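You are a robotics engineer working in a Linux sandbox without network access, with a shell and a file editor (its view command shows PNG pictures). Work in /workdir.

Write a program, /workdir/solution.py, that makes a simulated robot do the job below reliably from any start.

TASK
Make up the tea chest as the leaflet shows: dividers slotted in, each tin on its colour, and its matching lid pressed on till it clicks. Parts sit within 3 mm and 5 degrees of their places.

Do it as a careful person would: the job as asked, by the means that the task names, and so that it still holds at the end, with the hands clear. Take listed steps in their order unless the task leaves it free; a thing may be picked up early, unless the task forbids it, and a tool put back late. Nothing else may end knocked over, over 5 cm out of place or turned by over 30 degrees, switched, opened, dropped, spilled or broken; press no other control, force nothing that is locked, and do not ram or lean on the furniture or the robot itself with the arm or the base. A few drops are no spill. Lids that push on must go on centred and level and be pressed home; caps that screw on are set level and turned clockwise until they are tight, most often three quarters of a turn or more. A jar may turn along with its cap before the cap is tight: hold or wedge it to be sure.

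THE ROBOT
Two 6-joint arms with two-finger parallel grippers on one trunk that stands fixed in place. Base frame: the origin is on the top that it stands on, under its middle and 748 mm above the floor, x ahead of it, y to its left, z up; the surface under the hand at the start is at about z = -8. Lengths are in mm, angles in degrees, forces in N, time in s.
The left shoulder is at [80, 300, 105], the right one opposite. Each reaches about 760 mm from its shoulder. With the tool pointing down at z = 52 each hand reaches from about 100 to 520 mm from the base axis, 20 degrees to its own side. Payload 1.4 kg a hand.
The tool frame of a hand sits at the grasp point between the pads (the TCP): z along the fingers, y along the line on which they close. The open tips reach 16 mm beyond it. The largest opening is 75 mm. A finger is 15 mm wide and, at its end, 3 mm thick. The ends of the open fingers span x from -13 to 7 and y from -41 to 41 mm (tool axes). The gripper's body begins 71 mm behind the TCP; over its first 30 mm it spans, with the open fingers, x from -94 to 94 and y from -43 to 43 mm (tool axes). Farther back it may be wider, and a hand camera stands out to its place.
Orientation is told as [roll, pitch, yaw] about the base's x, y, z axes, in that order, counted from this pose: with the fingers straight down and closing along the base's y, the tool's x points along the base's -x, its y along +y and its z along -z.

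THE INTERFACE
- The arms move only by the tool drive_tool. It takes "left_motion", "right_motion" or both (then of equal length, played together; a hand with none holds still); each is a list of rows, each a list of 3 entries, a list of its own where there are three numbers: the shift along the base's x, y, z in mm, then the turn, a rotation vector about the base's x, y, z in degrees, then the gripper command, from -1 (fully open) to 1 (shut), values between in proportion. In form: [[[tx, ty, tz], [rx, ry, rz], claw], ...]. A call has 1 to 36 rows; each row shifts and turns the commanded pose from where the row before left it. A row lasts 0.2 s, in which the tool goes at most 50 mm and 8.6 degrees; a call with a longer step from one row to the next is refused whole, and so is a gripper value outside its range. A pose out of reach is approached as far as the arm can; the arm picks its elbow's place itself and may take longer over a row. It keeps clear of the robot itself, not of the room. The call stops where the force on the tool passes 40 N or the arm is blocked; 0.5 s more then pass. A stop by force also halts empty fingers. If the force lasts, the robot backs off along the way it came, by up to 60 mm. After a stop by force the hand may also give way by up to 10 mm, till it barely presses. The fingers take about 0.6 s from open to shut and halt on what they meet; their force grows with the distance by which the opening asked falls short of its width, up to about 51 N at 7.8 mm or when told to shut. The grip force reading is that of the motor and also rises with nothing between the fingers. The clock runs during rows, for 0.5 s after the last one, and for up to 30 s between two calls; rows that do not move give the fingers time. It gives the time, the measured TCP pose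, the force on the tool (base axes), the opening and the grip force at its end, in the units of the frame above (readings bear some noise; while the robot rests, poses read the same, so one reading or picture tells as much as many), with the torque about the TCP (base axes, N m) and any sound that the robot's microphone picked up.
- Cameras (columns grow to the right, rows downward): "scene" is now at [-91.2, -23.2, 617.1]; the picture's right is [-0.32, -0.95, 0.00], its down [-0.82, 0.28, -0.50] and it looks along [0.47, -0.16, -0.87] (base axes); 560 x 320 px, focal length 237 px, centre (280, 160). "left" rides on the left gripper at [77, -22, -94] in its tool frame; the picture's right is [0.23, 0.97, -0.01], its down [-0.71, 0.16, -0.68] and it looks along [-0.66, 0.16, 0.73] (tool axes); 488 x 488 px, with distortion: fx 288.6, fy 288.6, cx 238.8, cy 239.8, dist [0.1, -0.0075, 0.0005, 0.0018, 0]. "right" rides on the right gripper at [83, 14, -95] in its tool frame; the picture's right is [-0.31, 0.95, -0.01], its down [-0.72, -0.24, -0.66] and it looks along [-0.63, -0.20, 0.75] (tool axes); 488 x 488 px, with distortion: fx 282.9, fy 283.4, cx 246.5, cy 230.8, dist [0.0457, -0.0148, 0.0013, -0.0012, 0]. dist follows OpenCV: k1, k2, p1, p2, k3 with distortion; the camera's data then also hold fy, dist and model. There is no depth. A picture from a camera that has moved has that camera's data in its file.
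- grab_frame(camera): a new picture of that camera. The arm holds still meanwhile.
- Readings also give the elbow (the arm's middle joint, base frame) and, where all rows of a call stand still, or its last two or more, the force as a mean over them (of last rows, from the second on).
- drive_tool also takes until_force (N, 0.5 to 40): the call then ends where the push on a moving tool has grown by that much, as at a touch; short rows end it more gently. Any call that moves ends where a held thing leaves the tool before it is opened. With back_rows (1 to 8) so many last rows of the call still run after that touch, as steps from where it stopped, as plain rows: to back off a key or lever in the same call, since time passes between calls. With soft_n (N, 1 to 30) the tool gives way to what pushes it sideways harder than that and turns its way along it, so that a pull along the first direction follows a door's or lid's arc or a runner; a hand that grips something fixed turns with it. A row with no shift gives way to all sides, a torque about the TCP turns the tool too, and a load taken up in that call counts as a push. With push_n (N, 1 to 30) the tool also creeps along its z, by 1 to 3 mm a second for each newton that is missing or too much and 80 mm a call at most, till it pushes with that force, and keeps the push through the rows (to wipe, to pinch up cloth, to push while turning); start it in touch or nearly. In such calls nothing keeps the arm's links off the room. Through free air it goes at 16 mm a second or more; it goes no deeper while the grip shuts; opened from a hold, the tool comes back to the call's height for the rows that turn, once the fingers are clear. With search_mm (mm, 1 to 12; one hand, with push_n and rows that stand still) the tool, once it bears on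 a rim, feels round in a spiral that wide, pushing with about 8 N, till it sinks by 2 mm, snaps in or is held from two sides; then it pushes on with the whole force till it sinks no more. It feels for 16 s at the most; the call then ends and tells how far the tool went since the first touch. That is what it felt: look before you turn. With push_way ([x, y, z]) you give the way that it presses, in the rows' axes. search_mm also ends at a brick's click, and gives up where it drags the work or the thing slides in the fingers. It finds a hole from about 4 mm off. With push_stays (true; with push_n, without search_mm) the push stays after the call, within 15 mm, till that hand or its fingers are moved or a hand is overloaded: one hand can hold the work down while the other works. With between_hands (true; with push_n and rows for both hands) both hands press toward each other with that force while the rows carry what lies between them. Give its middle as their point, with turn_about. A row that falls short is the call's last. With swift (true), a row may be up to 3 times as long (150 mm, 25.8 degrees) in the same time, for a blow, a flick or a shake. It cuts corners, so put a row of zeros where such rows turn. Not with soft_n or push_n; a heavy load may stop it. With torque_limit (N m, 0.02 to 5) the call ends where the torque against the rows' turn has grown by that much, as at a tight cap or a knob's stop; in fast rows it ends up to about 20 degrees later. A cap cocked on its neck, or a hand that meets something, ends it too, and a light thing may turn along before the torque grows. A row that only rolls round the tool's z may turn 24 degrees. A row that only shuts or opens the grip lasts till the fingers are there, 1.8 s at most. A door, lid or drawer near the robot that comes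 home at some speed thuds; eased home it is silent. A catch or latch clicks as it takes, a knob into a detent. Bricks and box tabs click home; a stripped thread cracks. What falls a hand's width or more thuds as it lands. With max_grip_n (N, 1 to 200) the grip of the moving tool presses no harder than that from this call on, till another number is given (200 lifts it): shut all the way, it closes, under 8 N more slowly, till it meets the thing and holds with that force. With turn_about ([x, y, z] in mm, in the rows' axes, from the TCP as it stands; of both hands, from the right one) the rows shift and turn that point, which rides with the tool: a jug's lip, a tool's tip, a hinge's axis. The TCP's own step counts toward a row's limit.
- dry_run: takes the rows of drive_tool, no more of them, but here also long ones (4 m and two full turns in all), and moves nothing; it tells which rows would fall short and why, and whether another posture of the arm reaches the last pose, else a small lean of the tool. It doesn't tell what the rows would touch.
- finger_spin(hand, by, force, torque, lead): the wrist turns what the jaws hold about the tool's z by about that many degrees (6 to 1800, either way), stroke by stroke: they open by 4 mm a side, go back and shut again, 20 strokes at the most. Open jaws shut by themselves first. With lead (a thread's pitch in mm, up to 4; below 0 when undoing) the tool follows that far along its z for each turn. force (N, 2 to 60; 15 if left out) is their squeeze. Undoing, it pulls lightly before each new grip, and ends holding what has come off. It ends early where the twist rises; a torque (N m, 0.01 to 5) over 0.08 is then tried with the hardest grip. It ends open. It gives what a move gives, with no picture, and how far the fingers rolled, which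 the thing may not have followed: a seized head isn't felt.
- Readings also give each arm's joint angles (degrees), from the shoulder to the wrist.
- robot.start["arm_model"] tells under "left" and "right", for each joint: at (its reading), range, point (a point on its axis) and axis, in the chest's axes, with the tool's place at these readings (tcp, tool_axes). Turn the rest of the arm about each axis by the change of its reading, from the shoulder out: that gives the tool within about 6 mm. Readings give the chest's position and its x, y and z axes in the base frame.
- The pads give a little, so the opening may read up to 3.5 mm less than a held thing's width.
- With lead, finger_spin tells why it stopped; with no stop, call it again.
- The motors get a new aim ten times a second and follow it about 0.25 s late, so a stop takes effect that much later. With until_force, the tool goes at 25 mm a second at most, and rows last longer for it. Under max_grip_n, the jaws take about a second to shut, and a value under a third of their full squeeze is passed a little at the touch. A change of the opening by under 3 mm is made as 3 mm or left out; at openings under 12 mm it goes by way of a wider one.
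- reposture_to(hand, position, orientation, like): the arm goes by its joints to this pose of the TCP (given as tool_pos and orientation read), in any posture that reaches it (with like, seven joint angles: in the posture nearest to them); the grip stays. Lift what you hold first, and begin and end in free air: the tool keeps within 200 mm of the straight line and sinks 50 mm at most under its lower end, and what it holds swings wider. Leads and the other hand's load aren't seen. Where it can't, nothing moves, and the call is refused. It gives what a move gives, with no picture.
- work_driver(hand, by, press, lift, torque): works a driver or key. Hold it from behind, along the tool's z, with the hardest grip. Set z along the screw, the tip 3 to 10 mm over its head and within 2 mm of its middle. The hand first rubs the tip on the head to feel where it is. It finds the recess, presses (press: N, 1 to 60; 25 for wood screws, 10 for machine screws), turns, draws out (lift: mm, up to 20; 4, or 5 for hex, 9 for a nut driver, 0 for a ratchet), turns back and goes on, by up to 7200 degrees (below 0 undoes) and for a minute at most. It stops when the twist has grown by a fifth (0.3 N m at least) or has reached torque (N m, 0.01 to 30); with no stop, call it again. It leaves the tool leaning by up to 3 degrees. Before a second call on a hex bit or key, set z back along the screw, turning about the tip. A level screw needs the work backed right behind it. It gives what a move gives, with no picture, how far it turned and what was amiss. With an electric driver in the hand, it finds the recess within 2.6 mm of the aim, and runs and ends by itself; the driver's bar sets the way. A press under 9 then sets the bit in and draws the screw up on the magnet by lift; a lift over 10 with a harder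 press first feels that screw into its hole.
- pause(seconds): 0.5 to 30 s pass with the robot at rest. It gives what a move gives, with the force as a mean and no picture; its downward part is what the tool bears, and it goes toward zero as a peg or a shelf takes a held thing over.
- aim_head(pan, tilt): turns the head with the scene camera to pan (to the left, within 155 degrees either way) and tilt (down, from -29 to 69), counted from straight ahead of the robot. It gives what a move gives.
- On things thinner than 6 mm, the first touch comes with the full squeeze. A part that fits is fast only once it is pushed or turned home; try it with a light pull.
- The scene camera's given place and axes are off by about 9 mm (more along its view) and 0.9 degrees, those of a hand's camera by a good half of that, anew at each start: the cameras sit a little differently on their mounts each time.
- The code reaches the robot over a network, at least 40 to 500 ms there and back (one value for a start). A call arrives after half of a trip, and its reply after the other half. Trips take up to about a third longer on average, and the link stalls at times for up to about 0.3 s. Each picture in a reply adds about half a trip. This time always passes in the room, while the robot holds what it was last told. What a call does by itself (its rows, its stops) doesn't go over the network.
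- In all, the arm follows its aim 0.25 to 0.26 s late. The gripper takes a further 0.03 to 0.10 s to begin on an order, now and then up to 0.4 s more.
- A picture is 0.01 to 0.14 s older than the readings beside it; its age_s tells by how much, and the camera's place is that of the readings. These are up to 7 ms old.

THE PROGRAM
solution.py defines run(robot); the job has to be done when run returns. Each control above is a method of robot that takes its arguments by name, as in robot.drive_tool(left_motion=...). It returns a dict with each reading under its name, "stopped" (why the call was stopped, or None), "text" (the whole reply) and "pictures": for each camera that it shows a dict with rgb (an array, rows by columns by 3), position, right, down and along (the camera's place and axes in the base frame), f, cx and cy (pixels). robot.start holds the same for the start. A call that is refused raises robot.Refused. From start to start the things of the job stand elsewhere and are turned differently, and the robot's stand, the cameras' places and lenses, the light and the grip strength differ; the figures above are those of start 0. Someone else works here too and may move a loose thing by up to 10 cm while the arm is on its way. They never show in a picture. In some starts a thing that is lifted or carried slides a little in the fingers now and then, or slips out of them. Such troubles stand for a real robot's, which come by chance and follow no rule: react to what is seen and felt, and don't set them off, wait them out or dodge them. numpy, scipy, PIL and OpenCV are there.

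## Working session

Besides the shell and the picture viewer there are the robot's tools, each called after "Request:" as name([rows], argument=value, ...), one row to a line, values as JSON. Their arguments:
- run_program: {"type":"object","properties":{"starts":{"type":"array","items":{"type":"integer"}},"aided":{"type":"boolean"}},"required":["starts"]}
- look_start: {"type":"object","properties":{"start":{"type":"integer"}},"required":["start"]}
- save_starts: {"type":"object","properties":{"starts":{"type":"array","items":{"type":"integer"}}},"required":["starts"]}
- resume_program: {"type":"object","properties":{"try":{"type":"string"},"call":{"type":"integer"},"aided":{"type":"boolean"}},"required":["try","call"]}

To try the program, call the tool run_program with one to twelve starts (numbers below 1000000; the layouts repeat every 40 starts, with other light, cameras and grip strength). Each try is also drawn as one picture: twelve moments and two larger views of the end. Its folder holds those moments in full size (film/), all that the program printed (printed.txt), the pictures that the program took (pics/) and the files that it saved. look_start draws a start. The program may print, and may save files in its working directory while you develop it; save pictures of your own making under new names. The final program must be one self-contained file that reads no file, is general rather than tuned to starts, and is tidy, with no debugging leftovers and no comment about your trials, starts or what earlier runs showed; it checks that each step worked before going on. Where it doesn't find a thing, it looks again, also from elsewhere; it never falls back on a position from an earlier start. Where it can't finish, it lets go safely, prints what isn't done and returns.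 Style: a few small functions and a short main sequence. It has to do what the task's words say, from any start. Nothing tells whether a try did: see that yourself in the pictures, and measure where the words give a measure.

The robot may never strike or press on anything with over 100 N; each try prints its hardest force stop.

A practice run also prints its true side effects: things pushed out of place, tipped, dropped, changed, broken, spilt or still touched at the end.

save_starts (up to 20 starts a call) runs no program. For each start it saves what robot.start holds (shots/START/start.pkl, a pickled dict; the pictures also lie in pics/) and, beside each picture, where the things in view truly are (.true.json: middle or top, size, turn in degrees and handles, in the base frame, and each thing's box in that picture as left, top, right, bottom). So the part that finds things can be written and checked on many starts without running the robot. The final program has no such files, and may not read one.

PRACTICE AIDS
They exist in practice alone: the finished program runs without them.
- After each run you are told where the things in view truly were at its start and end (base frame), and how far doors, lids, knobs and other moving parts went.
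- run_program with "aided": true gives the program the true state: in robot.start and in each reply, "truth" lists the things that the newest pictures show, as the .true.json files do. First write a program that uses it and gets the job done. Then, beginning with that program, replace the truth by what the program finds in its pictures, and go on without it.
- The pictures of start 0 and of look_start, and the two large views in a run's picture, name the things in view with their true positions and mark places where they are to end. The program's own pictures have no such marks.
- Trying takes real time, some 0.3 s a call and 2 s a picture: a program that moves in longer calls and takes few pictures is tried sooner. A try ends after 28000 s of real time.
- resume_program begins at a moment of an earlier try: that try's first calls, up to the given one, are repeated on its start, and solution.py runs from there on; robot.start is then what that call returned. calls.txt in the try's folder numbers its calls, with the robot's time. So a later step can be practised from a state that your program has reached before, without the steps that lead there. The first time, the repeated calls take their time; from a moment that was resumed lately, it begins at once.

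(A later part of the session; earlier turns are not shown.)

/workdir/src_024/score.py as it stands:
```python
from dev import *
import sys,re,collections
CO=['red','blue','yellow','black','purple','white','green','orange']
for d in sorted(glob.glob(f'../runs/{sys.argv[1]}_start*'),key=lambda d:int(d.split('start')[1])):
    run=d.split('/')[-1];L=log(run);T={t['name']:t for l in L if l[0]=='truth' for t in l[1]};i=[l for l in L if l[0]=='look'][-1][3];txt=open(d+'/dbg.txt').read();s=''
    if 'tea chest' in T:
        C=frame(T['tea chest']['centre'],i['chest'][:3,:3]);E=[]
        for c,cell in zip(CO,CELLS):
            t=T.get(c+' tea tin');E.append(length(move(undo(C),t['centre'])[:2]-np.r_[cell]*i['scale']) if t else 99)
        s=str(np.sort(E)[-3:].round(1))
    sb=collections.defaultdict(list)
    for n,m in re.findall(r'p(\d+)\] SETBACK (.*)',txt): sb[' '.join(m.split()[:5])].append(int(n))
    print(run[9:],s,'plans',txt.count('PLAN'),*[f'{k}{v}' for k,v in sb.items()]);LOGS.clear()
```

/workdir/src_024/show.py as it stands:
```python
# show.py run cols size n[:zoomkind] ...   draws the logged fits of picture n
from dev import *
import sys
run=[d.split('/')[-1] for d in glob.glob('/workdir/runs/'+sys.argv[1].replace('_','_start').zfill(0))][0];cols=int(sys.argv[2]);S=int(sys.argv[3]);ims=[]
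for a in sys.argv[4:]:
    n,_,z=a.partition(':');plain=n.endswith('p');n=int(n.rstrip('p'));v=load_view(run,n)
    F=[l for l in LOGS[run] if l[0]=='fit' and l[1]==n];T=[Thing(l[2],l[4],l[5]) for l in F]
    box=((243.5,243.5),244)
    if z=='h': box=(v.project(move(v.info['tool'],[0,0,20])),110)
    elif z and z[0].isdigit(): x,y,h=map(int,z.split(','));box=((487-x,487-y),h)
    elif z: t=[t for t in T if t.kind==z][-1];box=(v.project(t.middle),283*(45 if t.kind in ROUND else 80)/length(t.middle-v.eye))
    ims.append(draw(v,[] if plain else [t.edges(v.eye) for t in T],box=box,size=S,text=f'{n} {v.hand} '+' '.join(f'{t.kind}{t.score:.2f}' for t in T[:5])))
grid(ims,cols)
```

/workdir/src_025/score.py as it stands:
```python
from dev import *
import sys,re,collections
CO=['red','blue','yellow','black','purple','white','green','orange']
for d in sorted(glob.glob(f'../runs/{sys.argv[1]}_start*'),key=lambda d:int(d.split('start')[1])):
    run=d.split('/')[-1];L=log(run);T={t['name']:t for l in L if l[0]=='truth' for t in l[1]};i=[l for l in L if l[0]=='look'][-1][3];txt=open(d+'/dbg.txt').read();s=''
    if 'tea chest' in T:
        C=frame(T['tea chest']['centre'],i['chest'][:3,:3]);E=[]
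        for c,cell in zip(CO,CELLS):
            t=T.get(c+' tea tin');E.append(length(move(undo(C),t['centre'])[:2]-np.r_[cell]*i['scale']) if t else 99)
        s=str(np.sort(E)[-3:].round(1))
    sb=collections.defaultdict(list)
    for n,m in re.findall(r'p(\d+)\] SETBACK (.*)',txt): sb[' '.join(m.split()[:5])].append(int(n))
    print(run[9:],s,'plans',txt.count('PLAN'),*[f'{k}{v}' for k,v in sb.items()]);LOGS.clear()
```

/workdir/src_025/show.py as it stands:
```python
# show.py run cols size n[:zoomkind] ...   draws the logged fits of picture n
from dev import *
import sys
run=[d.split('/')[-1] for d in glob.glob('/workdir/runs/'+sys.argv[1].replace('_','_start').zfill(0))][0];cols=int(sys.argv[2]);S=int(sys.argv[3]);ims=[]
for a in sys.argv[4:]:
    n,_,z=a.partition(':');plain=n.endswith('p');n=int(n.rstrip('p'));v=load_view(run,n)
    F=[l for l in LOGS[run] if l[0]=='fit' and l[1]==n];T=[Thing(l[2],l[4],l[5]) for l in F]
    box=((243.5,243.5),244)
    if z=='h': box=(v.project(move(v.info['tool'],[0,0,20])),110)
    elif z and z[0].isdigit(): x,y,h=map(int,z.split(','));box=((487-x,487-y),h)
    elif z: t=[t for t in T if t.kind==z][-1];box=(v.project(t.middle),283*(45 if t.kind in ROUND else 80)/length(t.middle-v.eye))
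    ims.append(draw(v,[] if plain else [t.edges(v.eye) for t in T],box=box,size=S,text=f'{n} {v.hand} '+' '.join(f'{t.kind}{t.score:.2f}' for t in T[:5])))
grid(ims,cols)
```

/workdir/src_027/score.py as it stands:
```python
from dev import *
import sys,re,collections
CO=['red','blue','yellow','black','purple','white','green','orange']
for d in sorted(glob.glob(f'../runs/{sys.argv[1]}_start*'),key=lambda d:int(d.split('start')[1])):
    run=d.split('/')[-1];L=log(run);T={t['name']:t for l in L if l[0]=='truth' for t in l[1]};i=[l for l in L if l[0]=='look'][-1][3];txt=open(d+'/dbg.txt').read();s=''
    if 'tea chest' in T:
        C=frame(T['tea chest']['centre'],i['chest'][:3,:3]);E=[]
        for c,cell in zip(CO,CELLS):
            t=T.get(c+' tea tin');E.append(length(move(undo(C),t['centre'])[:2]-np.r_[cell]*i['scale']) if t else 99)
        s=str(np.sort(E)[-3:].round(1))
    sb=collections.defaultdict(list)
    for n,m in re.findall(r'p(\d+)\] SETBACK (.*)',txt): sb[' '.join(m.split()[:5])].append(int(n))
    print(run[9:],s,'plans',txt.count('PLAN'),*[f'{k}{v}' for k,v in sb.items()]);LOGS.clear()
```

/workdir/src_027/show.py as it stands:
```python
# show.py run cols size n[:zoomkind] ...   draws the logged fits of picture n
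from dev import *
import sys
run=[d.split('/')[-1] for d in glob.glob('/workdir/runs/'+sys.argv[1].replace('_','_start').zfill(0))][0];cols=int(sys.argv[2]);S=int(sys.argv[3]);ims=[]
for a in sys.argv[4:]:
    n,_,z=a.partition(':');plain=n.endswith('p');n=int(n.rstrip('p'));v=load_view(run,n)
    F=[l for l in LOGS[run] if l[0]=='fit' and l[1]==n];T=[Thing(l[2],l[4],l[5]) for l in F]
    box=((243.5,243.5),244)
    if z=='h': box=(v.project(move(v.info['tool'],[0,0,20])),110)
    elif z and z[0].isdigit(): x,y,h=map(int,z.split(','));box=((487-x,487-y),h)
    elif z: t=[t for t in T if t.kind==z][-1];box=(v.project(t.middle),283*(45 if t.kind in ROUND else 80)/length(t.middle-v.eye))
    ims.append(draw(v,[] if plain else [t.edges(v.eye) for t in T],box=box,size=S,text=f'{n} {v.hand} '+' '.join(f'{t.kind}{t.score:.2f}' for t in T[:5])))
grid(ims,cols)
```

Request:
run_program(starts=[80,82,83,85,89,90,91,93,95,96,97,100], aided=false)

```text
start 80: the program ran to its end; ended at 1656 s after 975 calls; force stops 0; side effects: none; picture: runs/028_start80/film.png
truly, at the start (base frame, mm): long divider middle [318.0, -227.0, 21.0], turned -78.0 degrees; short divider middle [242.0, -102.0, 21.0], turned 102.0 degrees; short divider middle [272.0, -237.0, 21.0], turned 102.0 degrees; short divider middle [315.0, -358.0, 21.0], turned 98.0 degrees; black tea tin middle [215.0, -146.0, 31.0], turned 32.0 degrees; yellow tea tin middle [331.0, 185.0, 20.0], turned -87.0 degrees; blue tea tin middle [386.0, 37.0, 31.0], turned 64.0 degrees; red tea tin middle [265.0, 162.0, 20.0], turned 69.0 degrees; orange tea tin middle [429.0, 152.0, 31.0], turned -81.0 degrees; green tea tin middle [147.0, 148.0, 20.0], turned 34.0 degrees; white tea tin middle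 [171.0, 45.0, 31.0], turned 106.0 degrees; purple tea tin middle [295.0, -48.0, 31.0], turned 41.0 degrees; black tin lid middle [510.0, -653.0, -2.0], turned 66.0 degrees; yellow tin lid middle [283.0, -501.0, 8.0], turned -65.0 degrees; blue tin lid middle [422.0, -682.0, -2.0], turned -124.0 degrees; red tin lid middle [466.0, -401.0, 8.0], turned -88.0 degrees
truly, at the end (base frame, mm): long divider middle [431.0, -202.0, 27.0], turned -78.0 degrees; short divider middle [419.0, -147.0, 27.0], turned 12.0 degrees; short divider middle [431.0, -203.0, 27.0], turned 12.0 degrees; short divider middle [443.0, -258.0, 27.0], turned -168.0 degrees; black tea tin middle [440.0, -113.0, 37.0], turned -61.0 degrees; yellow tea tin middle [454.0, -168.0, 37.0], turned -162.0 degrees; blue tea tin middle [466.0, -224.0, 37.0], turned 76.0 degrees; red tea tin middle [478.0, -280.0, 37.0], turned 57.0 degrees; orange tea tin middle [385.0, -124.0, 37.0], turned 112.0 degrees; green tea tin middle [397.0, -179.0, 37.0], turned 26.0 degrees; white tea tin middle [407.0, -237.0, 37.0], turned 10.0 degrees; purple tea tin middle [422.0, -292.0, 37.0], turned -37.0 degrees; black tin lid middle [440.0, -113.0, 63.0], turned 143.0 degrees; yellow tin lid middle [454.0, -168.0, 63.0], turned 18.0 degrees; blue tin lid middle [466.0, -224.0, 63.0], turned -66.0 degrees; red tin lid middle [478.0, -280.0, 63.0], turned -70.0 degrees
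The chest is made up.
calls 975 pics 222 real 2125 cpu 141 clock 1655.8 setbacks 2

start 82: the program ran to its end; ended at 1971 s after 1075 calls; force stops 0; side effects: none; picture: runs/028_start82/film.png
truly, at the start (base frame, mm): long divider middle [269.0, 74.0, 20.0], turned 74.0 degrees; short divider middle [217.0, 205.0, 20.0], turned 88.0 degrees; short divider middle [222.0, 76.0, 20.0], turned 87.0 degrees; short divider middle [216.0, -58.0, 20.0], turned 87.0 degrees; black tea tin middle [286.0, 404.0, 29.0], turned -105.0 degrees; yellow tea tin middle [234.0, 336.0, 29.0], turned -58.0 degrees; blue tea tin middle [459.0, 259.0, 29.0], turned 106.0 degrees; red tea tin middle [314.0, 279.0, 29.0], turned 30.0 degrees; orange tea tin middle [372.0, 377.0, 29.0], turned -51.0 degrees; green tea tin middle [405.0, 477.0, 19.0], turned 76.0 degrees; white tea tin middle [465.0, 335.0, 29.0], turned 85.0 degrees; purple tea tin middle [487.0, 478.0, 11.0], turned 172.0 degrees; yellow tin lid middle [340.0, -140.0, 7.0], turned -173.0 degrees; blue tin lid middle [353.0, -337.0, -3.0], turned -25.0 degrees; red tin lid middle [390.0, -199.0, 7.0], turned -84.0 degrees; orange tin lid middle [435.0, -335.0, -3.0], turned -64.0 degrees
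truly, at the end (base frame, mm): long divider middle [380.0, 69.0, 25.0], turned 87.0 degrees; short divider middle [383.0, 125.0, 25.0], turned 177.0 degrees; short divider middle [380.0, 69.0, 25.0], turned 177.0 degrees; short divider middle [378.0, 14.0, 25.0], turned 177.0 degrees; black tea tin middle [412.0, 151.0, 34.0], turned -163.0 degrees; yellow tea tin middle [410.0, 96.0, 34.0], turned -135.0 degrees; blue tea tin middle [407.0, 39.0, 34.0], turned 64.0 degrees; red tea tin middle [404.0, -16.0, 34.0], turned -13.0 degrees; orange tea tin middle [358.0, 153.0, 34.0], turned -109.0 degrees; green tea tin middle [353.0, 98.0, 34.0], turned 8.0 degrees; white tea tin middle [352.0, 42.0, 34.0], turned 26.0 degrees; purple tea tin middle [348.0, -14.0, 34.0], turned 144.0 degrees; black tin lid middle [412.0, 151.0, 60.0], turned -56.0 degrees; yellow tin lid middle [410.0, 96.0, 60.0], turned -141.0 degrees; blue tin lid middle [407.0, 39.0, 60.0], turned 25.0 degrees; red tin lid middle [404.0, -16.0, 60.0], turned -60.0 degrees
The chest is made up.
calls 1075 pics 224 real 2428 cpu 132 clock 1971.1 setbacks 0

start 83: the program ran to its end; ended at 2074 s after 1266 calls; force stops 0; side effects: none; picture: runs/028_start83/film.png
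truly, at the start (base frame, mm): long divider middle [268.0, -74.0, 29.0], turned 92.0 degrees; short divider middle [242.0, 83.0, 29.0], turned 81.0 degrees; short divider middle [220.0, -55.0, 29.0], turned 81.0 degrees; short divider middle [199.0, -193.0, 29.0], turned 81.0 degrees; black tea tin middle [456.0, 94.0, 38.0], turned -48.0 degrees; yellow tea tin middle [291.0, 305.0, 38.0], turned -134.0 degrees; blue tea tin middle [180.0, -46.0, 38.0], turned 34.0 degrees; red tea tin middle [356.0, 233.0, 38.0], turned -162.0 degrees; orange tea tin middle [474.0, 218.0, 38.0], turned 135.0 degrees; green tea tin middle [352.0, 103.0, 38.0], turned -42.0 degrees; white tea tin middle [309.0, 141.0, 38.0], turned 108.0 degrees; purple tea tin middle [224.0, 194.0, 38.0], turned 57.0 degrees; black tin lid middle [169.0, -531.0, 5.0], turned -36.0 degrees; yellow tin lid middle [414.0, -354.0, 16.0], turned 152.0 degrees; red tin lid middle [408.0, -242.0, 16.0], turned -118.0 degrees; orange tin lid middle [282.0, -545.0, 5.0], turned -143.0 degrees
truly, at the end (base frame, mm): long divider middle [382.0, -81.0, 35.0], turned 81.0 degrees; short divider middle [391.0, -23.0, 35.0], turned -9.0 degrees; short divider middle [383.0, -81.0, 35.0], turned -9.0 degrees; short divider middle [374.0, -137.0, 35.0], turned -9.0 degrees; black tea tin middle [425.0, 0.0, 44.0], turned -55.0 degrees; yellow tea tin middle [416.0, -56.0, 44.0], turned -170.0 degrees; blue tea tin middle [406.0, -114.0, 44.0], turned 2.0 degrees; red tea tin middle [397.0, -171.0, 44.0], turned 87.0 degrees; orange tea tin middle [369.0, 10.0, 44.0], turned 91.0 degrees; green tea tin middle [358.0, -47.0, 44.0], turned 113.0 degrees; white tea tin middle [350.0, -103.0, 44.0], turned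 -98.0 degrees; purple tea tin middle [341.0, -162.0, 44.0], turned -31.0 degrees; black tin lid middle [425.0, 0.0, 71.0], turned 60.0 degrees; yellow tin lid middle [416.0, -56.0, 71.0], turned -161.0 degrees; blue tin lid middle [406.0, -114.0, 71.0], turned -87.0 degrees; red tin lid middle [397.0, -171.0, 71.0], turned -42.0 degrees
The chest is made up.
calls 1266 pics 243 real 2657 cpu 143 clock 2073.6 setbacks 2

start 85: the program ran to its end; ended at 1940 s after 1023 calls; force stops 0; side effects: none; picture: runs/028_start85/film.png
truly, at the start (base frame, mm): long divider middle [286.0, -52.0, 24.0], turned 86.0 degrees; short divider middle [224.0, 91.0, 24.0], turned 78.0 degrees; short divider middle [242.0, -37.0, 24.0], turned -125.0 degrees; short divider middle [201.0, -196.0, 24.0], turned -79.0 degrees; black tea tin middle [223.0, 182.0, 34.0], turned 59.0 degrees; yellow tea tin middle [323.0, 169.0, 34.0], turned 70.0 degrees; blue tea tin middle [426.0, 101.0, 34.0], turned 54.0 degrees; red tea tin middle [456.0, 238.0, 34.0], turned 176.0 degrees; orange tea tin middle [429.0, 314.0, 34.0], turned 3.0 degrees; green tea tin middle [167.0, 339.0, 14.0], turned -89.0 degrees; white tea tin middle [445.0, 169.0, 34.0], turned 98.0 degrees; purple tea tin middle [351.0, 323.0, 34.0], turned -171.0 degrees; black tin lid middle [442.0, -426.0, 10.0], turned -27.0 degrees; yellow tin lid middle [200.0, -29.0, 10.0], turned -16.0 degrees; blue tin lid middle [493.0, -342.0, 10.0], turned -136.0 degrees; red tin lid middle [352.0, -411.0, 10.0], turned 179.0 degrees
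truly, at the end (base frame, mm): long divider middle [406.0, -61.0, 30.0], turned 86.0 degrees; short divider middle [411.0, -2.0, 30.0], turned -5.0 degrees; short divider middle [406.0, -62.0, 30.0], turned 175.0 degrees; short divider middle [402.0, -121.0, 30.0], turned 175.0 degrees; black tea tin middle [443.0, 26.0, 40.0], turned 41.0 degrees; yellow tea tin middle [438.0, -33.0, 40.0], turned 46.0 degrees; blue tea tin middle [435.0, -94.0, 40.0], turned 48.0 degrees; red tea tin middle [431.0, -154.0, 40.0], turned 59.0 degrees; orange tea tin middle [384.0, 30.0, 40.0], turned -42.0 degrees; green tea tin middle [380.0, -29.0, 40.0], turned -69.0 degrees; white tea tin middle [374.0, -88.0, 40.0], turned 60.0 degrees; purple tea tin middle [370.0, -149.0, 40.0], turned 58.0 degrees; black tin lid middle [443.0, 26.0, 67.0], turned 26.0 degrees; yellow tin lid middle [438.0, -33.0, 67.0], turned -36.0 degrees; blue tin lid middle [435.0, -94.0, 67.0], turned -72.0 degrees; red tin lid middle [431.0, -154.0, 67.0], turned -146.0 degrees
The chest is made up.
calls 1023 pics 228 real 2490 cpu 139 clock 1939.5 setbacks 1

start 89: the program ran to its end; ended at 1802 s after 994 calls; force stops 0; side effects: none; picture: runs/028_start89/film.png
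truly, at the start (base frame, mm): long divider middle [331.0, -161.0, 29.0], turned 104.0 degrees; short divider middle [248.0, -32.0, 29.0], turned 75.0 degrees; short divider middle [282.0, -173.0, 29.0], turned 104.0 degrees; short divider middle [316.0, -313.0, 29.0], turned -46.0 degrees; black tea tin middle [277.0, 194.0, 39.0], turned 95.0 degrees; yellow tea tin middle [335.0, 291.0, 19.0], turned 6.0 degrees; blue tea tin middle [303.0, 17.0, 39.0], turned 110.0 degrees; red tea tin middle [127.0, 119.0, 19.0], turned 106.0 degrees; orange tea tin middle [440.0, 33.0, 39.0], turned 107.0 degrees; green tea tin middle [235.0, 250.0, 19.0], turned 14.0 degrees; white tea tin middle [472.0, 137.0, 39.0], turned 113.0 degrees; purple tea tin middle [313.0, 91.0, 39.0], turned 71.0 degrees; black tin lid middle [394.0, -357.0, 15.0], turned -89.0 degrees; yellow tin lid middle [564.0, -337.0, 15.0], turned -135.0 degrees; blue tin lid middle [372.0, -635.0, 4.0], turned 163.0 degrees; red tin lid middle [488.0, -397.0, 15.0], turned -65.0 degrees
truly, at the end (base frame, mm): long divider middle [448.0, -133.0, 34.0], turned -76.0 degrees; short divider middle [434.0, -74.0, 35.0], turned 13.0 degrees; short divider middle [448.0, -132.0, 35.0], turned 13.0 degrees; short divider middle [462.0, -191.0, 35.0], turned 13.0 degrees; black tea tin middle [457.0, -38.0, 44.0], turned 110.0 degrees; yellow tea tin middle [471.0, -96.0, 44.0], turned -110.0 degrees; blue tea tin middle [485.0, -155.0, 44.0], turned 120.0 degrees; red tea tin middle [499.0, -213.0, 44.0], turned -13.0 degrees; orange tea tin middle [398.0, -52.0, 44.0], turned 110.0 degrees; green tea tin middle [413.0, -111.0, 44.0], turned 163.0 degrees; white tea tin middle [425.0, -168.0, 44.0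], turned 46.0 degrees; purple tea tin middle [440.0, -226.0, 44.0], turned 64.0 degrees; black tin lid middle [457.0, -38.0, 72.0], turned -45.0 degrees; yellow tin lid middle [471.0, -96.0, 72.0], turned -102.0 degrees; blue tin lid middle [485.0, -155.0, 72.0], turned -129.0 degrees; red tin lid middle [499.0, -213.0, 72.0], turned -46.0 degrees
The chest is made up.
calls 994 pics 218 real 2198 cpu 156 clock 1802.0 setbacks 1

start 90: the program ran to its end; ended at 2125 s after 1062 calls; force stops 0; side effects: none; picture: runs/028_start90/film.png
truly, at the start (base frame, mm): long divider middle [264.0, 94.0, 24.0], turned 90.0 degrees; short divider middle [234.0, 232.0, 24.0], turned 91.0 degrees; short divider middle [231.0, 96.0, 24.0], turned 94.0 degrees; short divider middle [202.0, -52.0, 24.0], turned 93.0 degrees; black tea tin middle [387.0, 297.0, 34.0], turned 50.0 degrees; yellow tea tin middle [505.0, 504.0, 23.0], turned -48.0 degrees; blue tea tin middle [457.0, 250.0, 34.0], turned -139.0 degrees; red tea tin middle [267.0, 337.0, 34.0], turned -145.0 degrees; orange tea tin middle [447.0, 425.0, 34.0], turned -39.0 degrees; white tea tin middle [300.0, 289.0, 34.0], turned 74.0 degrees; black tin lid middle [294.0, -139.0, 12.0], turned -72.0 degrees; yellow tin lid middle [303.0, -249.0, 12.0], turned 175.0 degrees; blue tin lid middle [254.0, -272.0, 12.0], turned 81.0 degrees; red tin lid middle [362.0, -170.0, 12.0], turned -79.0 degrees; orange tin lid middle [238.0, -356.0, 1.0], turned -133.0 degrees; green tin lid middle [199.0, -165.0, 12.0], turned 10.0 degrees
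truly, at the end (base frame, mm): long divider middle [377.0, 95.0, 30.0], turned 90.0 degrees; short divider middle [377.0, 152.0, 30.0], turned -180.0 degrees; short divider middle [378.0, 95.0, 30.0], turned -180.0 degrees; short divider middle [377.0, 38.0, 30.0], turned -180.0 degrees; black tea tin middle [406.0, 180.0, 39.0], turned 5.0 degrees; yellow tea tin middle [405.0, 123.0, 39.0], turned -118.0 degrees; blue tea tin middle [406.0, 67.0, 39.0], turned -172.0 degrees; red tea tin middle [406.0, 11.0, 39.0], turned 165.0 degrees; orange tea tin middle [350.0, 180.0, 39.0], turned -100.0 degrees; green tea tin middle [349.0, 123.0, 39.0], turned 27.0 degrees; white tea tin middle [349.0, 66.0, 39.0], turned 28.0 degrees; purple tea tin middle [349.0, 10.0, 39.0], turned -60.0 degrees; black tin lid middle [406.0, 180.0, 66.0], turned -45.0 degrees; yellow tin lid middle [405.0, 123.0, 66.0], turned -170.0 degrees; blue tin lid middle [406.0, 67.0, 66.0], turned 153.0 degrees; red tin lid middle [406.0, 11.0, 66.0], turned -56.0 degrees
The chest is made up.
calls 1062 pics 244 real 2740 cpu 265 clock 2124.9 setbacks 1

start 91: the program ran to its end; ended at 1835 s after 895 calls; force stops 0; side effects: none; picture: runs/028_start91/film.png
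truly, at the start (base frame, mm): long divider middle [278.0, 59.0, 22.0], turned 81.0 degrees; short divider middle [252.0, 207.0, 22.0], turned 81.0 degrees; short divider middle [230.0, 67.0, 22.0], turned 81.0 degrees; short divider middle [208.0, -73.0, 22.0], turned 81.0 degrees; black tea tin middle [278.0, 396.0, 31.0], turned 155.0 degrees; blue tea tin middle [257.0, 304.0, 31.0], turned 26.0 degrees; red tea tin middle [364.0, 213.0, 31.0], turned -135.0 degrees; orange tea tin middle [329.0, 339.0, 31.0], turned -89.0 degrees; green tea tin middle [385.0, 394.0, 31.0], turned 4.0 degrees; white tea tin middle [477.0, 254.0, 31.0], turned -63.0 degrees; purple tea tin middle [519.0, 332.0, 31.0], turned -174.0 degrees; black tin lid middle [198.0, -377.0, -2.0], turned 125.0 degrees; yellow tin lid middle [289.0, -265.0, 9.0], turned -167.0 degrees; blue tin lid middle [180.0, -270.0, 9.0], turned 154.0 degrees; red tin lid middle [451.0, -256.0, 9.0], turned -140.0 degrees; orange tin lid middle [324.0, -111.0, 9.0], turned 7.0 degrees
truly, at the end (base frame, mm): long divider middle [395.0, 41.0, 28.0], turned 81.0 degrees; short divider middle [405.0, 99.0, 28.0], turned 171.0 degrees; short divider middle [395.0, 41.0, 28.0], turned 171.0 degrees; short divider middle [386.0, -17.0, 28.0], turned -9.0 degrees; black tea tin middle [438.0, 123.0, 37.0], turned 92.0 degrees; yellow tea tin middle [428.0, 65.0, 37.0], turned -145.0 degrees; blue tea tin middle [420.0, 8.0, 37.0], turned -42.0 degrees; red tea tin middle [411.0, -50.0, 37.0], turned -169.0 degrees; orange tea tin middle [379.0, 133.0, 37.0], turned -148.0 degrees; green tea tin middle [371.0, 75.0, 37.0], turned -65.0 degrees; white tea tin middle [362.0, 18.0, 37.0], turned -122.0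 degrees; purple tea tin middle [353.0, -41.0, 37.0], turned 122.0 degrees; black tin lid middle [438.0, 123.0, 64.0], turned -140.0 degrees; yellow tin lid middle [428.0, 65.0, 64.0], turned -120.0 degrees; blue tin lid middle [420.0, 8.0, 64.0], turned -25.0 degrees; red tin lid middle [411.0, -50.0, 64.0], turned -119.0 degrees
The chest is made up.
calls 895 pics 198 real 2238 cpu 109 clock 1834.8 setbacks 0

start 93: the program ran to its end; ended at 1716 s after 1057 calls; force stops 0; side effects: none; picture: runs/028_start93/film.png
truly, at the start (base frame, mm): long divider middle [289.0, -22.0, 29.0], turned 91.0 degrees; short divider middle [238.0, 116.0, 29.0], turned 91.0 degrees; short divider middle [241.0, -23.0, 29.0], turned 91.0 degrees; short divider middle [257.0, -163.0, 29.0], turned 93.0 degrees; black tea tin middle [393.0, 161.0, 39.0], turned -7.0 degrees; yellow tea tin middle [401.0, 278.0, 39.0], turned 15.0 degrees; blue tea tin middle [455.0, 150.0, 39.0], turned -79.0 degrees; red tea tin middle [253.0, 382.0, 28.0], turned -39.0 degrees; orange tea tin middle [460.0, 220.0, 39.0], turned 70.0 degrees; green tea tin middle [168.0, 226.0, 28.0], turned 155.0 degrees; white tea tin middle [196.0, 59.0, 39.0], turned -11.0 degrees; purple tea tin middle [396.0, 380.0, 28.0], turned -173.0 degrees; black tin lid middle [207.0, -473.0, 6.0], turned -171.0 degrees; yellow tin lid middle [442.0, -195.0, 16.0], turned 6.0 degrees; blue tin lid middle [463.0, -476.0, 6.0], turned 10.0 degrees; red tin lid middle [526.0, -265.0, 13.0], turned -91.0 degrees
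truly, at the end (base frame, mm): long divider middle [404.0, -20.0, 35.0], turned 91.0 degrees; short divider middle [403.0, 37.0, 35.0], turned -179.0 degrees; short divider middle [404.0, -20.0, 35.0], turned 1.0 degrees; short divider middle [405.0, -77.0, 35.0], turned 1.0 degrees; black tea tin middle [431.0, 67.0, 45.0], turned -26.0 degrees; yellow tea tin middle [432.0, 10.0, 45.0], turned -25.0 degrees; blue tea tin middle [434.0, -48.0, 45.0], turned -99.0 degrees; red tea tin middle [435.0, -106.0, 45.0], turned 172.0 degrees; orange tea tin middle [374.0, 65.0, 45.0], turned 42.0 degrees; green tea tin middle [375.0, 8.0, 45.0], turned 107.0 degrees; white tea tin middle [376.0, -50.0, 45.0], turned -31.0 degrees; purple tea tin middle [378.0, -107.0, 45.0], turned 59.0 degrees; black tin lid middle [431.0, 67.0, 71.0], turned -62.0 degrees; yellow tin lid middle [432.0, 10.0, 71.0], turned 26.0 degrees; blue tin lid middle [434.0, -48.0, 71.0], turned 59.0 degrees; red tin lid middle [435.0, -106.0, 71.0], turned -48.0 degrees
The chest is made up.
calls 1057 pics 222 real 2202 cpu 139 clock 1715.6 setbacks 1

start 95: the program ran to its end; ended at 2252 s after 1264 calls; force stops 0; side effects: none; picture: runs/028_start95/film.png
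truly, at the start (base frame, mm): long divider middle [304.0, -26.0, 22.0], turned 85.0 degrees; short divider middle [269.0, 114.0, 22.0], turned 85.0 degrees; short divider middle [257.0, -22.0, 22.0], turned 85.0 degrees; short divider middle [245.0, -159.0, 22.0], turned 85.0 degrees; black tea tin middle [180.0, 88.0, 13.0], turned 86.0 degrees; yellow tea tin middle [174.0, 190.0, 13.0], turned -88.0 degrees; blue tea tin middle [345.0, 209.0, 32.0], turned -74.0 degrees; red tea tin middle [268.0, 312.0, 32.0], turned 20.0 degrees; orange tea tin middle [427.0, 160.0, 32.0], turned 25.0 degrees; green tea tin middle [461.0, 232.0, 32.0], turned -6.0 degrees; white tea tin middle [453.0, 311.0, 32.0], turned 78.0 degrees; purple tea tin middle [364.0, 383.0, 13.0], turned 177.0 degrees; yellow tin lid middle [196.0, -236.0, 9.0], turned -125.0 degrees; red tin lid middle [188.0, -347.0, 9.0], turned -94.0 degrees; orange tin lid middle [472.0, -274.0, 9.0], turned -165.0 degrees; green tin lid middle [201.0, -64.0, 7.0], turned 155.0 degrees
truly, at the end (base frame, mm): long divider middle [419.0, -36.0, 28.0], turned 85.0 degrees; short divider middle [424.0, 21.0, 28.0], turned 175.0 degrees; short divider middle [419.0, -36.0, 28.0], turned -5.0 degrees; short divider middle [414.0, -92.0, 28.0], turned -5.0 degrees; black tea tin middle [454.0, 47.0, 37.0], turned 13.0 degrees; yellow tea tin middle [450.0, -10.0, 37.0], turned 36.0 degrees; blue tea tin middle [444.0, -66.0, 37.0], turned -111.0 degrees; red tea tin middle [440.0, -123.0, 37.0], turned -104.0 degrees; orange tea tin middle [398.0, 53.0, 37.0], turned -5.0 degrees; green tea tin middle [394.0, -5.0, 37.0], turned -50.0 degrees; white tea tin middle [388.0, -61.0, 37.0], turned 24.0 degrees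; purple tea tin middle [383.0, -118.0, 37.0], turned -73.0 degrees; black tin lid middle [454.0, 47.0, 63.0], turned 169.0 degrees; yellow tin lid middle [450.0, -10.0, 63.0], turned -157.0 degrees; blue tin lid middle [444.0, -66.0, 63.0], turned -97.0 degrees; red tin lid middle [440.0, -123.0, 63.0], turned -6.0 degrees
The chest is made up.
calls 1264 pics 250 real 2788 cpu 214 clock 2252.4 setbacks 3

start 96: the program ran to its end; ended at 1766 s after 979 calls; force stops 0; side effects: none; picture: runs/028_start96/film.png
truly, at the start (base frame, mm): long divider middle [283.0, 58.0, 25.0], turned -116.0 degrees; short divider middle [262.0, 202.0, 25.0], turned 79.0 degrees; short divider middle [236.0, 67.0, 25.0], turned 79.0 degrees; short divider middle [210.0, -69.0, 25.0], turned 79.0 degrees; black tea tin middle [404.0, 257.0, 35.0], turned 6.0 degrees; blue tea tin middle [365.0, 379.0, 35.0], turned -164.0 degrees; red tea tin middle [462.0, 337.0, 35.0], turned -46.0 degrees; orange tea tin middle [312.0, 412.0, 35.0], turned 26.0 degrees; green tea tin middle [319.0, 228.0, 35.0], turned 49.0 degrees; white tea tin middle [511.0, 264.0, 35.0], turned 95.0 degrees; purple tea tin middle [284.0, 301.0, 35.0], turned 88.0 degrees; black tin lid middle [363.0, -116.0, 13.0], turned 68.0 degrees; yellow tin lid middle [317.0, -259.0, 13.0], turned 98.0 degrees; blue tin lid middle [285.0, -409.0, 2.0], turned 73.0 degrees; red tin lid middle [236.0, -256.0, 13.0], turned -56.0 degrees; orange tin lid middle [360.0, -206.0, 13.0], turned -147.0 degrees
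truly, at the end (base frame, mm): long divider middle [395.0, 36.0, 31.0], turned -101.0 degrees; short divider middle [406.0, 92.0, 31.0], turned 169.0 degrees; short divider middle [395.0, 36.0, 31.0], turned 169.0 degrees; short divider middle [384.0, -19.0, 31.0], turned 169.0 degrees; black tea tin middle [439.0, 115.0, 41.0], turned -31.0 degrees; yellow tea tin middle [429.0, 58.0, 41.0], turned 66.0 degrees; blue tea tin middle [417.0, 3.0, 41.0], turned 133.0 degrees; red tea tin middle [407.0, -52.0, 41.0], turned -93.0 degrees; orange tea tin middle [383.0, 126.0, 41.0], turned -48.0 degrees; green tea tin middle [372.0, 69.0, 41.0], turned 9.0 degrees; white tea tin middle [362.0, 14.0, 41.0], turned 39.0 degrees; purple tea tin middle [351.0, -42.0, 41.0], turned 35.0 degrees; black tin lid middle [439.0, 115.0, 67.0], turned 104.0 degrees; yellow tin lid middle [429.0, 58.0, 67.0], turned 133.0 degrees; blue tin lid middle [417.0, 3.0, 67.0], turned 137.0 degrees; red tin lid middle [407.0, -52.0, 67.0], turned -25.0 degrees
The chest is made up.
calls 979 pics 207 real 2237 cpu 123 clock 1766.3 setbacks 1

start 97: the program ran to its end; ended at 1704 s after 958 calls; force stops 0; side effects: none; picture: runs/028_start97/film.png
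truly, at the start (base frame, mm): long divider middle [284.0, 28.0, 25.0], turned 88.0 degrees; short divider middle [238.0, 174.0, 25.0], turned 121.0 degrees; short divider middle [234.0, 29.0, 25.0], turned 88.0 degrees; short divider middle [230.0, -115.0, 25.0], turned 88.0 degrees; black tea tin middle [416.0, 406.0, 35.0], turned 161.0 degrees; yellow tea tin middle [333.0, 292.0, 35.0], turned -80.0 degrees; blue tea tin middle [391.0, 313.0, 35.0], turned -65.0 degrees; red tea tin middle [198.0, 270.0, 35.0], turned -15.0 degrees; orange tea tin middle [496.0, 393.0, 35.0], turned 6.0 degrees; green tea tin middle [146.0, 146.0, 15.0], turned 82.0 degrees; white tea tin middle [221.0, 342.0, 35.0], turned 51.0 degrees; purple tea tin middle [433.0, 208.0, 35.0], turned -56.0 degrees; yellow tin lid middle [409.0, -189.0, 11.0], turned -64.0 degrees; blue tin lid middle [320.0, -233.0, 11.0], turned 108.0 degrees; red tin lid middle [393.0, -304.0, 11.0], turned -123.0 degrees; orange tin lid middle [189.0, -199.0, 11.0], turned 34.0 degrees
truly, at the end (base frame, mm): long divider middle [405.0, 24.0, 31.0], turned 88.0 degrees; short divider middle [407.0, 84.0, 31.0], turned 178.0 degrees; short divider middle [405.0, 25.0, 31.0], turned 179.0 degrees; short divider middle [403.0, -36.0, 31.0], turned -2.0 degrees; black tea tin middle [438.0, 114.0, 41.0], turned 100.0 degrees; yellow tea tin middle [435.0, 54.0, 41.0], turned -110.0 degrees; blue tea tin middle [434.0, -6.0, 41.0], turned -106.0 degrees; red tea tin middle [431.0, -66.0, 41.0], turned -86.0 degrees; orange tea tin middle [377.0, 115.0, 41.0], turned -51.0 degrees; green tea tin middle [376.0, 55.0, 41.0], turned 93.0 degrees; white tea tin middle [375.0, -5.0, 41.0], turned -33.0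 degrees; purple tea tin middle [372.0, -64.0, 41.0], turned -86.0 degrees; black tin lid middle [438.0, 114.0, 68.0], turned 141.0 degrees; yellow tin lid middle [435.0, 54.0, 68.0], turned -46.0 degrees; blue tin lid middle [434.0, -6.0, 68.0], turned 137.0 degrees; red tin lid middle [431.0, -66.0, 68.0], turned -89.0 degrees
The chest is made up.
calls 958 pics 215 real 2207 cpu 147 clock 1704.1 setbacks 0

start 100: the program ran to its end; ended at 1954 s after 1199 calls; force stops 0; side effects: none; picture: runs/028_start100/film.png
truly, at the start (base frame, mm): long divider middle [295.0, -140.0, 30.0], turned 101.0 degrees; short divider middle [218.0, -11.0, 30.0], turned -78.0 degrees; short divider middle [247.0, -150.0, 30.0], turned 101.0 degrees; short divider middle [275.0, -289.0, 30.0], turned 101.0 degrees; black tea tin middle [410.0, 218.0, 40.0], turned 20.0 degrees; yellow tea tin middle [254.0, 236.0, 40.0], turned 79.0 degrees; blue tea tin middle [343.0, 98.0, 40.0], turned -80.0 degrees; red tea tin middle [282.0, 60.0, 40.0], turned 112.0 degrees; orange tea tin middle [146.0, 122.0, 40.0], turned -174.0 degrees; green tea tin middle [462.0, 152.0, 40.0], turned 2.0 degrees; white tea tin middle [212.0, 79.0, 40.0], turned -49.0 degrees; purple tea tin middle [357.0, 311.0, 20.0], turned -167.0 degrees; black tin lid middle [366.0, -309.0, 16.0], turned 3.0 degrees; yellow tin lid middle [477.0, -424.0, 16.0], turned 164.0 degrees; blue tin lid middle [453.0, -559.0, 6.0], turned -71.0 degrees; red tin lid middle [461.0, -308.0, 16.0], turned 37.0 degrees
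truly, at the end (base frame, mm): long divider middle [411.0, -116.0, 36.0], turned -79.0 degrees; short divider middle [399.0, -59.0, 36.0], turned -169.0 degrees; short divider middle [412.0, -116.0, 36.0], turned 11.0 degrees; short divider middle [423.0, -174.0, 36.0], turned -169.0 degrees; black tea tin middle [422.0, -25.0, 45.0], turned 2.0 degrees; yellow tea tin middle [436.0, -83.0, 45.0], turned 93.0 degrees; blue tea tin middle [446.0, -140.0, 45.0], turned -92.0 degrees; red tea tin middle [458.0, -197.0, 45.0], turned 111.0 degrees; orange tea tin middle [365.0, -36.0, 45.0], turned -143.0 degrees; green tea tin middle [377.0, -94.0, 45.0], turned -2.0 degrees; white tea tin middle [388.0, -151.0, 45.0], turned -51.0 degrees; purple tea tin middle [400.0, -210.0, 45.0], turned -166.0 degrees; black tin lid middle [422.0, -25.0, 73.0], turned 50.0 degrees; yellow tin lid middle [436.0, -83.0, 73.0], turned -159.0 degrees; blue tin lid middle [446.0, -140.0, 73.0], turned -21.0 degrees; red tin lid middle [458.0, -197.0, 73.0], turned 59.0 degrees
The chest is made up.
calls 1199 pics 235 real 2546 cpu 171 clock 1954.4 setbacks 7
```

```bash
cd /workdir/src; export OMP_NUM_THREADS=1; cp -r /workdir/src /workdir/src_028; ls ../runs/028_start100 ../runs/028_start100/film; python score.py 028; cat slips.py; python slips.py 028; python -c "
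from PIL import Image;print(Image.open('../runs/028_start100/film.png').size)"
```

```text
../runs/028_start100:
calls.txt
dbg.txt
film
film.png
log.pkl
pics
printed.txt
solution.py

../runs/028_start100/film:
00_0s.png
01_69s.png
02_113s.png
03_194s.png
04_307s.png
05_485s.png
06_677s.png
07_935s.png
08_1150s.png
09_1423s.png
10_1668s.png
11_1954s.png
80  plans 26 it is no longer where[79, 110]
82  plans 24
83  plans 27 stopped in row 10 (left[108] stopped in row 6 (left[123]
85  plans 25 it is no longer where[104]
89  plans 25 it is no longer where[77]
90  plans 23 it is no longer where[214]
91  plans 21
93  plans 23 it is no longer where[134]
95  plans 27 stopped in row 6 (left[101] the fingers did not get[174] it is no longer where[175]
96  plans 22 there is no room for[176]
97  plans 23
100  plans 29 the fingers did not get[92] from close by, it is[93, 95, 97, 99] stopped in row 7 (left[132] there is no room for[217]
from dev import *
import sys,re
for d in sorted(sum((glob.glob(f'../runs/{a}_start*') for a in sys.argv[1:]),[])):
    run=d.split('/')[-1];X=open(d+'/dbg.txt').read().split('\n')
    for k,x in enumerate(X):
        if 'SETBACK' in x and 'left the tool' in x:
            n=int(re.search(r'p(\d+)\]',x)[1]);P=[j for j in range(k) if 'PLAN' in X[j]];name=X[P[-1]].split('PLAN ')[1].split()[:2];L=log(run)
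            i=[l for l in L if l[0]=='look' and l[1]==n][0][3];C=undo(i['chest'])
            seq=[y.split(']')[1].split()[0] for y in X[P[-1]+1:k-1]];seq=seq[len(seq)-seq[::-1].index('set_jaws'):]
            T=[(l[2],t) for l in L if l[0]=='truth' for t in l[1] if t['name'].startswith(name[0]) and kind_of(t)==name[1]]
            f=lambda m,t:f"p{m} {(move(C,t['centre'])/i['scale']).round()} t{t['tilt']}"
            print(run,x.split()[0],f'p{n} pick{len(P)}',*name,x.split('stopped in ')[1][:7],len(seq),seq[-1:],'|',*[f(*a) for a in [a for a in T if a[0]<=n][-1:]],'->',*[f(*a) for a in [a for a in T if a[0]>n][:1]])
    LOGS.clear()
028_start100 [1233s p132 pick18 purple tin row 7 ( 0 [] | ->
028_start83 [949s p108 pick12 white tin row 10  2 ['fit'] | ->
028_start83 [1124s p123 pick15 green tin row 6 ( 1 ['fit'] | ->
028_start95 [924s p101 pick8 yellow tin row 6 ( 2 ['fit'] | ->
(1280, 1000)
```

View /workdir/runs/028_start100/film.png

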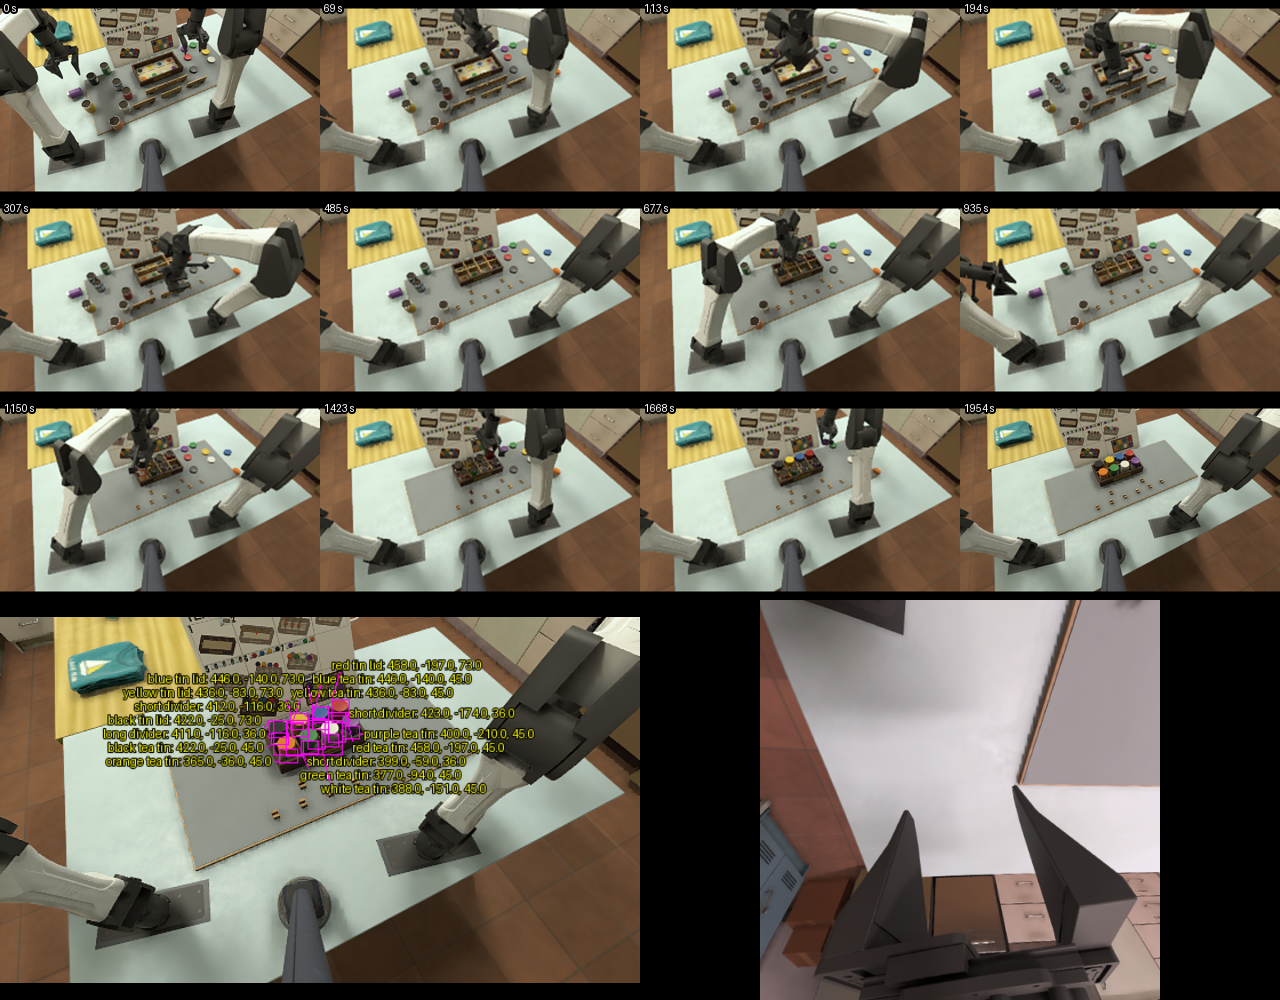

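```bash
cd /workdir/src; cat ../tools/ev.sh; grep -v -E "fit |settle|set_jaws|over|sink" ../runs/028_start100/dbg.txt | awk '{p=$2; gsub(/[p\]]/,"",p); if (p+0>=86 && p+0<=142) print}' | cut -c1-260
```

```text
#!/bin/bash
# ev.sh RUN_START from to [all]  : events between pictures
f=/workdir/runs/${1/_/_start}/dbg.txt
if [ -z "$4" ]; then P="PLAN|INSPECT|SETBACK|heard|stopped"; else P="$4"; fi
awk -v a=$2 -v b=$3 '{n=$2;gsub(/[p\]]/,"",n); if(n+0>=a&&n+0<=b)print}' $f | grep -E "$P" | sed -E 's/ calls.*//; s/^\[[0-9]+s /[/; s/ +/ /g; s/\. / /g; s/\.\]/]/g; s/ via None.*//; s/\(the readings.*//' | cut -c1-140 | uniq
[801s p90] INSPECT black tin [-0.74  1.02 -0.  ] ln0.0 s0.79  calls 461
[801s p90] PLAN purple tin purple tin [362. 309.  20.] ln90 s0.75 left tilt 45 x 0 via purple tin [106. -71.  30.] ln0 s0.75 1.7s
[812s p91] scan left 12 12 + [] - []
[831s p92] SETBACK the fingers did not get down beside it
[835s p92] PLAN purple tin purple tin [360. 308.  20.] ln90 s0.75 left tilt -45 x 0 via purple tin [106. -71.  30.] ln0 s0.75 1.6s
[847s p93] scan left 11 11 + [] - ['purple tin [360. 308.  23.] ln89 s0.75']
[847s p93] SETBACK from close by, it is not the part that is wanted
[865s p94] scan left 12 12 + ['purple tin [361. 311.  22.] ln89 s0.71'] - []
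[865s p94] STOCK ['green tin [468. 152.  40.] ln1 s0.88 m1.1', 'red tin [148. 120.  42.] ln0 s0.81 m1.5', 'red lid [ 462. -312.   16.] ln1 s0.93 m1.1', 'white tin [215.  77.  40.] ln1 s0.72', 'yellow lid [ 479. -428.   17.] ln0 s0.92 m1.1', 'green lid [ 551. -
[865s p94] PLAN purple tin purple tin [361. 311.  22.] ln89 s0.71 left tilt -45 x 0 via purple tin [106. -71.  30.] ln0 s0.71 1.7s
[883s p95] scan left 11 11 + [] - ['purple tin [360. 308.  23.] ln89 s0.71']
[883s p95] SETBACK from close by, it is not the part that is wanted
[895s p96] scan left 12 12 + ['purple tin [362. 311.  22.] ln90 s0.78'] - []
[895s p96] STOCK ['green tin [468. 152.  40.] ln1 s0.88 m1.1', 'red tin [148. 120.  42.] ln0 s0.81 m1.5', 'purple tin [362. 311.  22.] ln90 s0.78', 'red lid [ 462. -312.   16.] ln1 s0.93 m1.1', 'white tin [215.  77.  40.] ln1 s0.72', 'yellow lid [ 479. -428.  
[895s p96] PLAN purple tin purple tin [362. 311.  22.] ln90 s0.78 left tilt -45 x 0 via purple tin [106. -71.  30.] ln0 s0.78 1.7s
[905s p97] scan left 11 11 + [] - ['purple tin [360. 308.  23.] ln89 s0.78']
[905s p97] SETBACK from close by, it is not the part that is wanted
[921s p98] scan left 12 12 + ['purple tin [361. 311.  22.] ln90 s0.69'] - []
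[921s p98] STOCK ['green tin [468. 152.  40.] ln1 s0.88 m1.1', 'red tin [148. 120.  42.] ln0 s0.81 m1.5', 'red lid [ 462. -312.   16.] ln1 s0.93 m1.1', 'white tin [215.  77.  40.] ln1 s0.72', 'yellow lid [ 479. -428.   17.] ln0 s0.92 m1.1', 'green lid [ 551. -
[921s p98] PLAN purple tin purple tin [361. 311.  22.] ln90 s0.69 left tilt -45 x 0 via purple tin [106. -71.  30.] ln0 s0.69 1.7s
[935s p99] scan left 11 11 + [] - ['purple tin [360. 308.  23.] ln89 s0.69']
[935s p99] SETBACK from close by, it is not the part that is wanted
[940s p99] PLAN white tin white tin [215.  77.  40.] ln1 s0.72 right tilt 12 x 0 via None 0.2s
[959s p100] scan right 11 11 + [] - []
[1011s p108] INSPECT white tin [-0.65  0.73 -0.  ] ln0.0 s0.83  calls 561
[1011s p108] PLAN green tin green tin [468. 152.  40.] ln1 s0.88 m1.1 left tilt 22 x 0 via None 0.1s
[1027s p109] scan left 10 10 + [] - []
[1113s p119] INSPECT green tin [-0.4  -0.01 -0.  ] ln0.0 s0.77  calls 635
[1113s p119] PLAN orange tin orange tin [149. 123.  41.] ln1 s0.83 m1.4 left tilt 12 x 0 via None 0.2s
[1114s p119] call 637 dry_run ['every row is in reach']
[1119s p120] scan left 9 9 + [] - []
[1119s p120] call 640 dry_run ['every row is in reach']
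[1179s p128] INSPECT orange tin [-0.36  0.25 -0.  ] ln0.0 s0.73  calls 683
[1192s p129] scan left 9 8 + [] - []
[1200s p130] scan left 9 9 + [] - []
[1200s p130] STOCK ['red lid [ 462. -312.   16.] ln1 s0.93 m1.1', 'yellow lid [ 479. -428.   17.] ln0 s0.92 m1.1', 'green lid [ 551. -377.   17.] ln0 s0.92 m1.2', 'purple lid [ 533. -315.   17.] ln0 s0.91', 'blue lid [ 454. -565.    7.] ln0 s0.91', 'white lid 
[1200s p130] PLAN purple tin purple tin [361. 314.  19.] ln91 s0.72 left tilt -55 x 0 via purple tin [93. 54. 30.] ln0 s0.72 1.6s
[1214s p131] scan left 9 9 + [] - []
[1232s p132] call 705 drive_tool ['stopped in row 7 (left hand): the held thing left the tool; the commanded pose is now the measured one']
[1233s p132] SETBACK stopped in row 7 (left hand): the held thing left the tool; the commanded pose is now the measured one
[1248s p133] scan left 8 8 + [] - []
[1257s p134] scan left 9 9 + ['purple tin [461. 328.  22.] ln90 s0.70'] - []
[1257s p134] STOCK ['red lid [ 463. -312.   16.] ln1 s0.92 m1.0', 'blue lid [ 454. -565.    7.] ln0 s0.91', 'white lid [ 412. -435.   17.] ln0 s0.90', 'yellow lid [ 479. -429.   17.] ln0 s0.90', 'green lid [ 553. -377.   16.] ln1 s0.88 m1.2', 'purple lid [ 533
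[1257s p134] PLAN purple tin purple tin [461. 328.  22.] ln90 s0.70 left tilt 52 x 0 via purple tin [106. -71.  30.] ln0 s0.70 1.7s
[1268s p135] scan left 9 9 + [] - []
[1282s p137] call 729 dry_run ['every row is in reach']
[1304s p137] PLAN purple tin purple tin [105. -74.  30.] ln0 s0.68 right tilt 12 x 0 via None 0.2s
[1328s p138] scan right 9 9 + [] - []
```

```bash
cd /workdir/src; export OMP_NUM_THREADS=1; cat replay.py; python show.py 028_100 3 400 91 92 93 94 131 135
```

```text
from dev import *
from s8_job import *
def bench_at(run,n):
    v=load_view(run,n);i=v.info;b=Bench.__new__(Bench);b.chest=Thing('chest',i['chest']);b.seats=leaflet_steps([0,4,2,7,5,6,3,1])
    P=[Thing(*p[:3]) for p in i['parts']]
    for p,x in zip(P,i['parts']): p.sure=True;p.readings=np.r_[x[3],1]
    b.loose=P[:i['nloose']];b.places=np.zeros((1,3));b.interest=np.zeros(1)
    for p in P[i['nloose']:]:
        s=min((s for s in b.seats if s.kind==p.kind),key=lambda s:length(s.goal(b.chest).middle-p.middle));s.thing=p;s.done=True
    b.arms=[]
    for h in SIDE:
        L=[l for l in log(run) if l[0]=='look' and l[2]==h];j=min(L[7:] or L,key=lambda l:abs(l[1]-n))[3]
        a=Arm.__new__(Arm);a.hand=h;a.motors=j['motors'];a.bias=j['q']-j['motors'];a.base=j['tool']@undo(forward(h,j['q'])[0]);a.mount=j['mount'];a.opening=j['opening'];a.dead_ends=[];a.held=None;b.arms.append(a)
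        if h==v.hand: b.busy=a
    return b,v
def fits(run,n): return [Thing(l[2],l[4],l[5]) for l in log(run) if l[0]=='fit' and l[1]==n]
```

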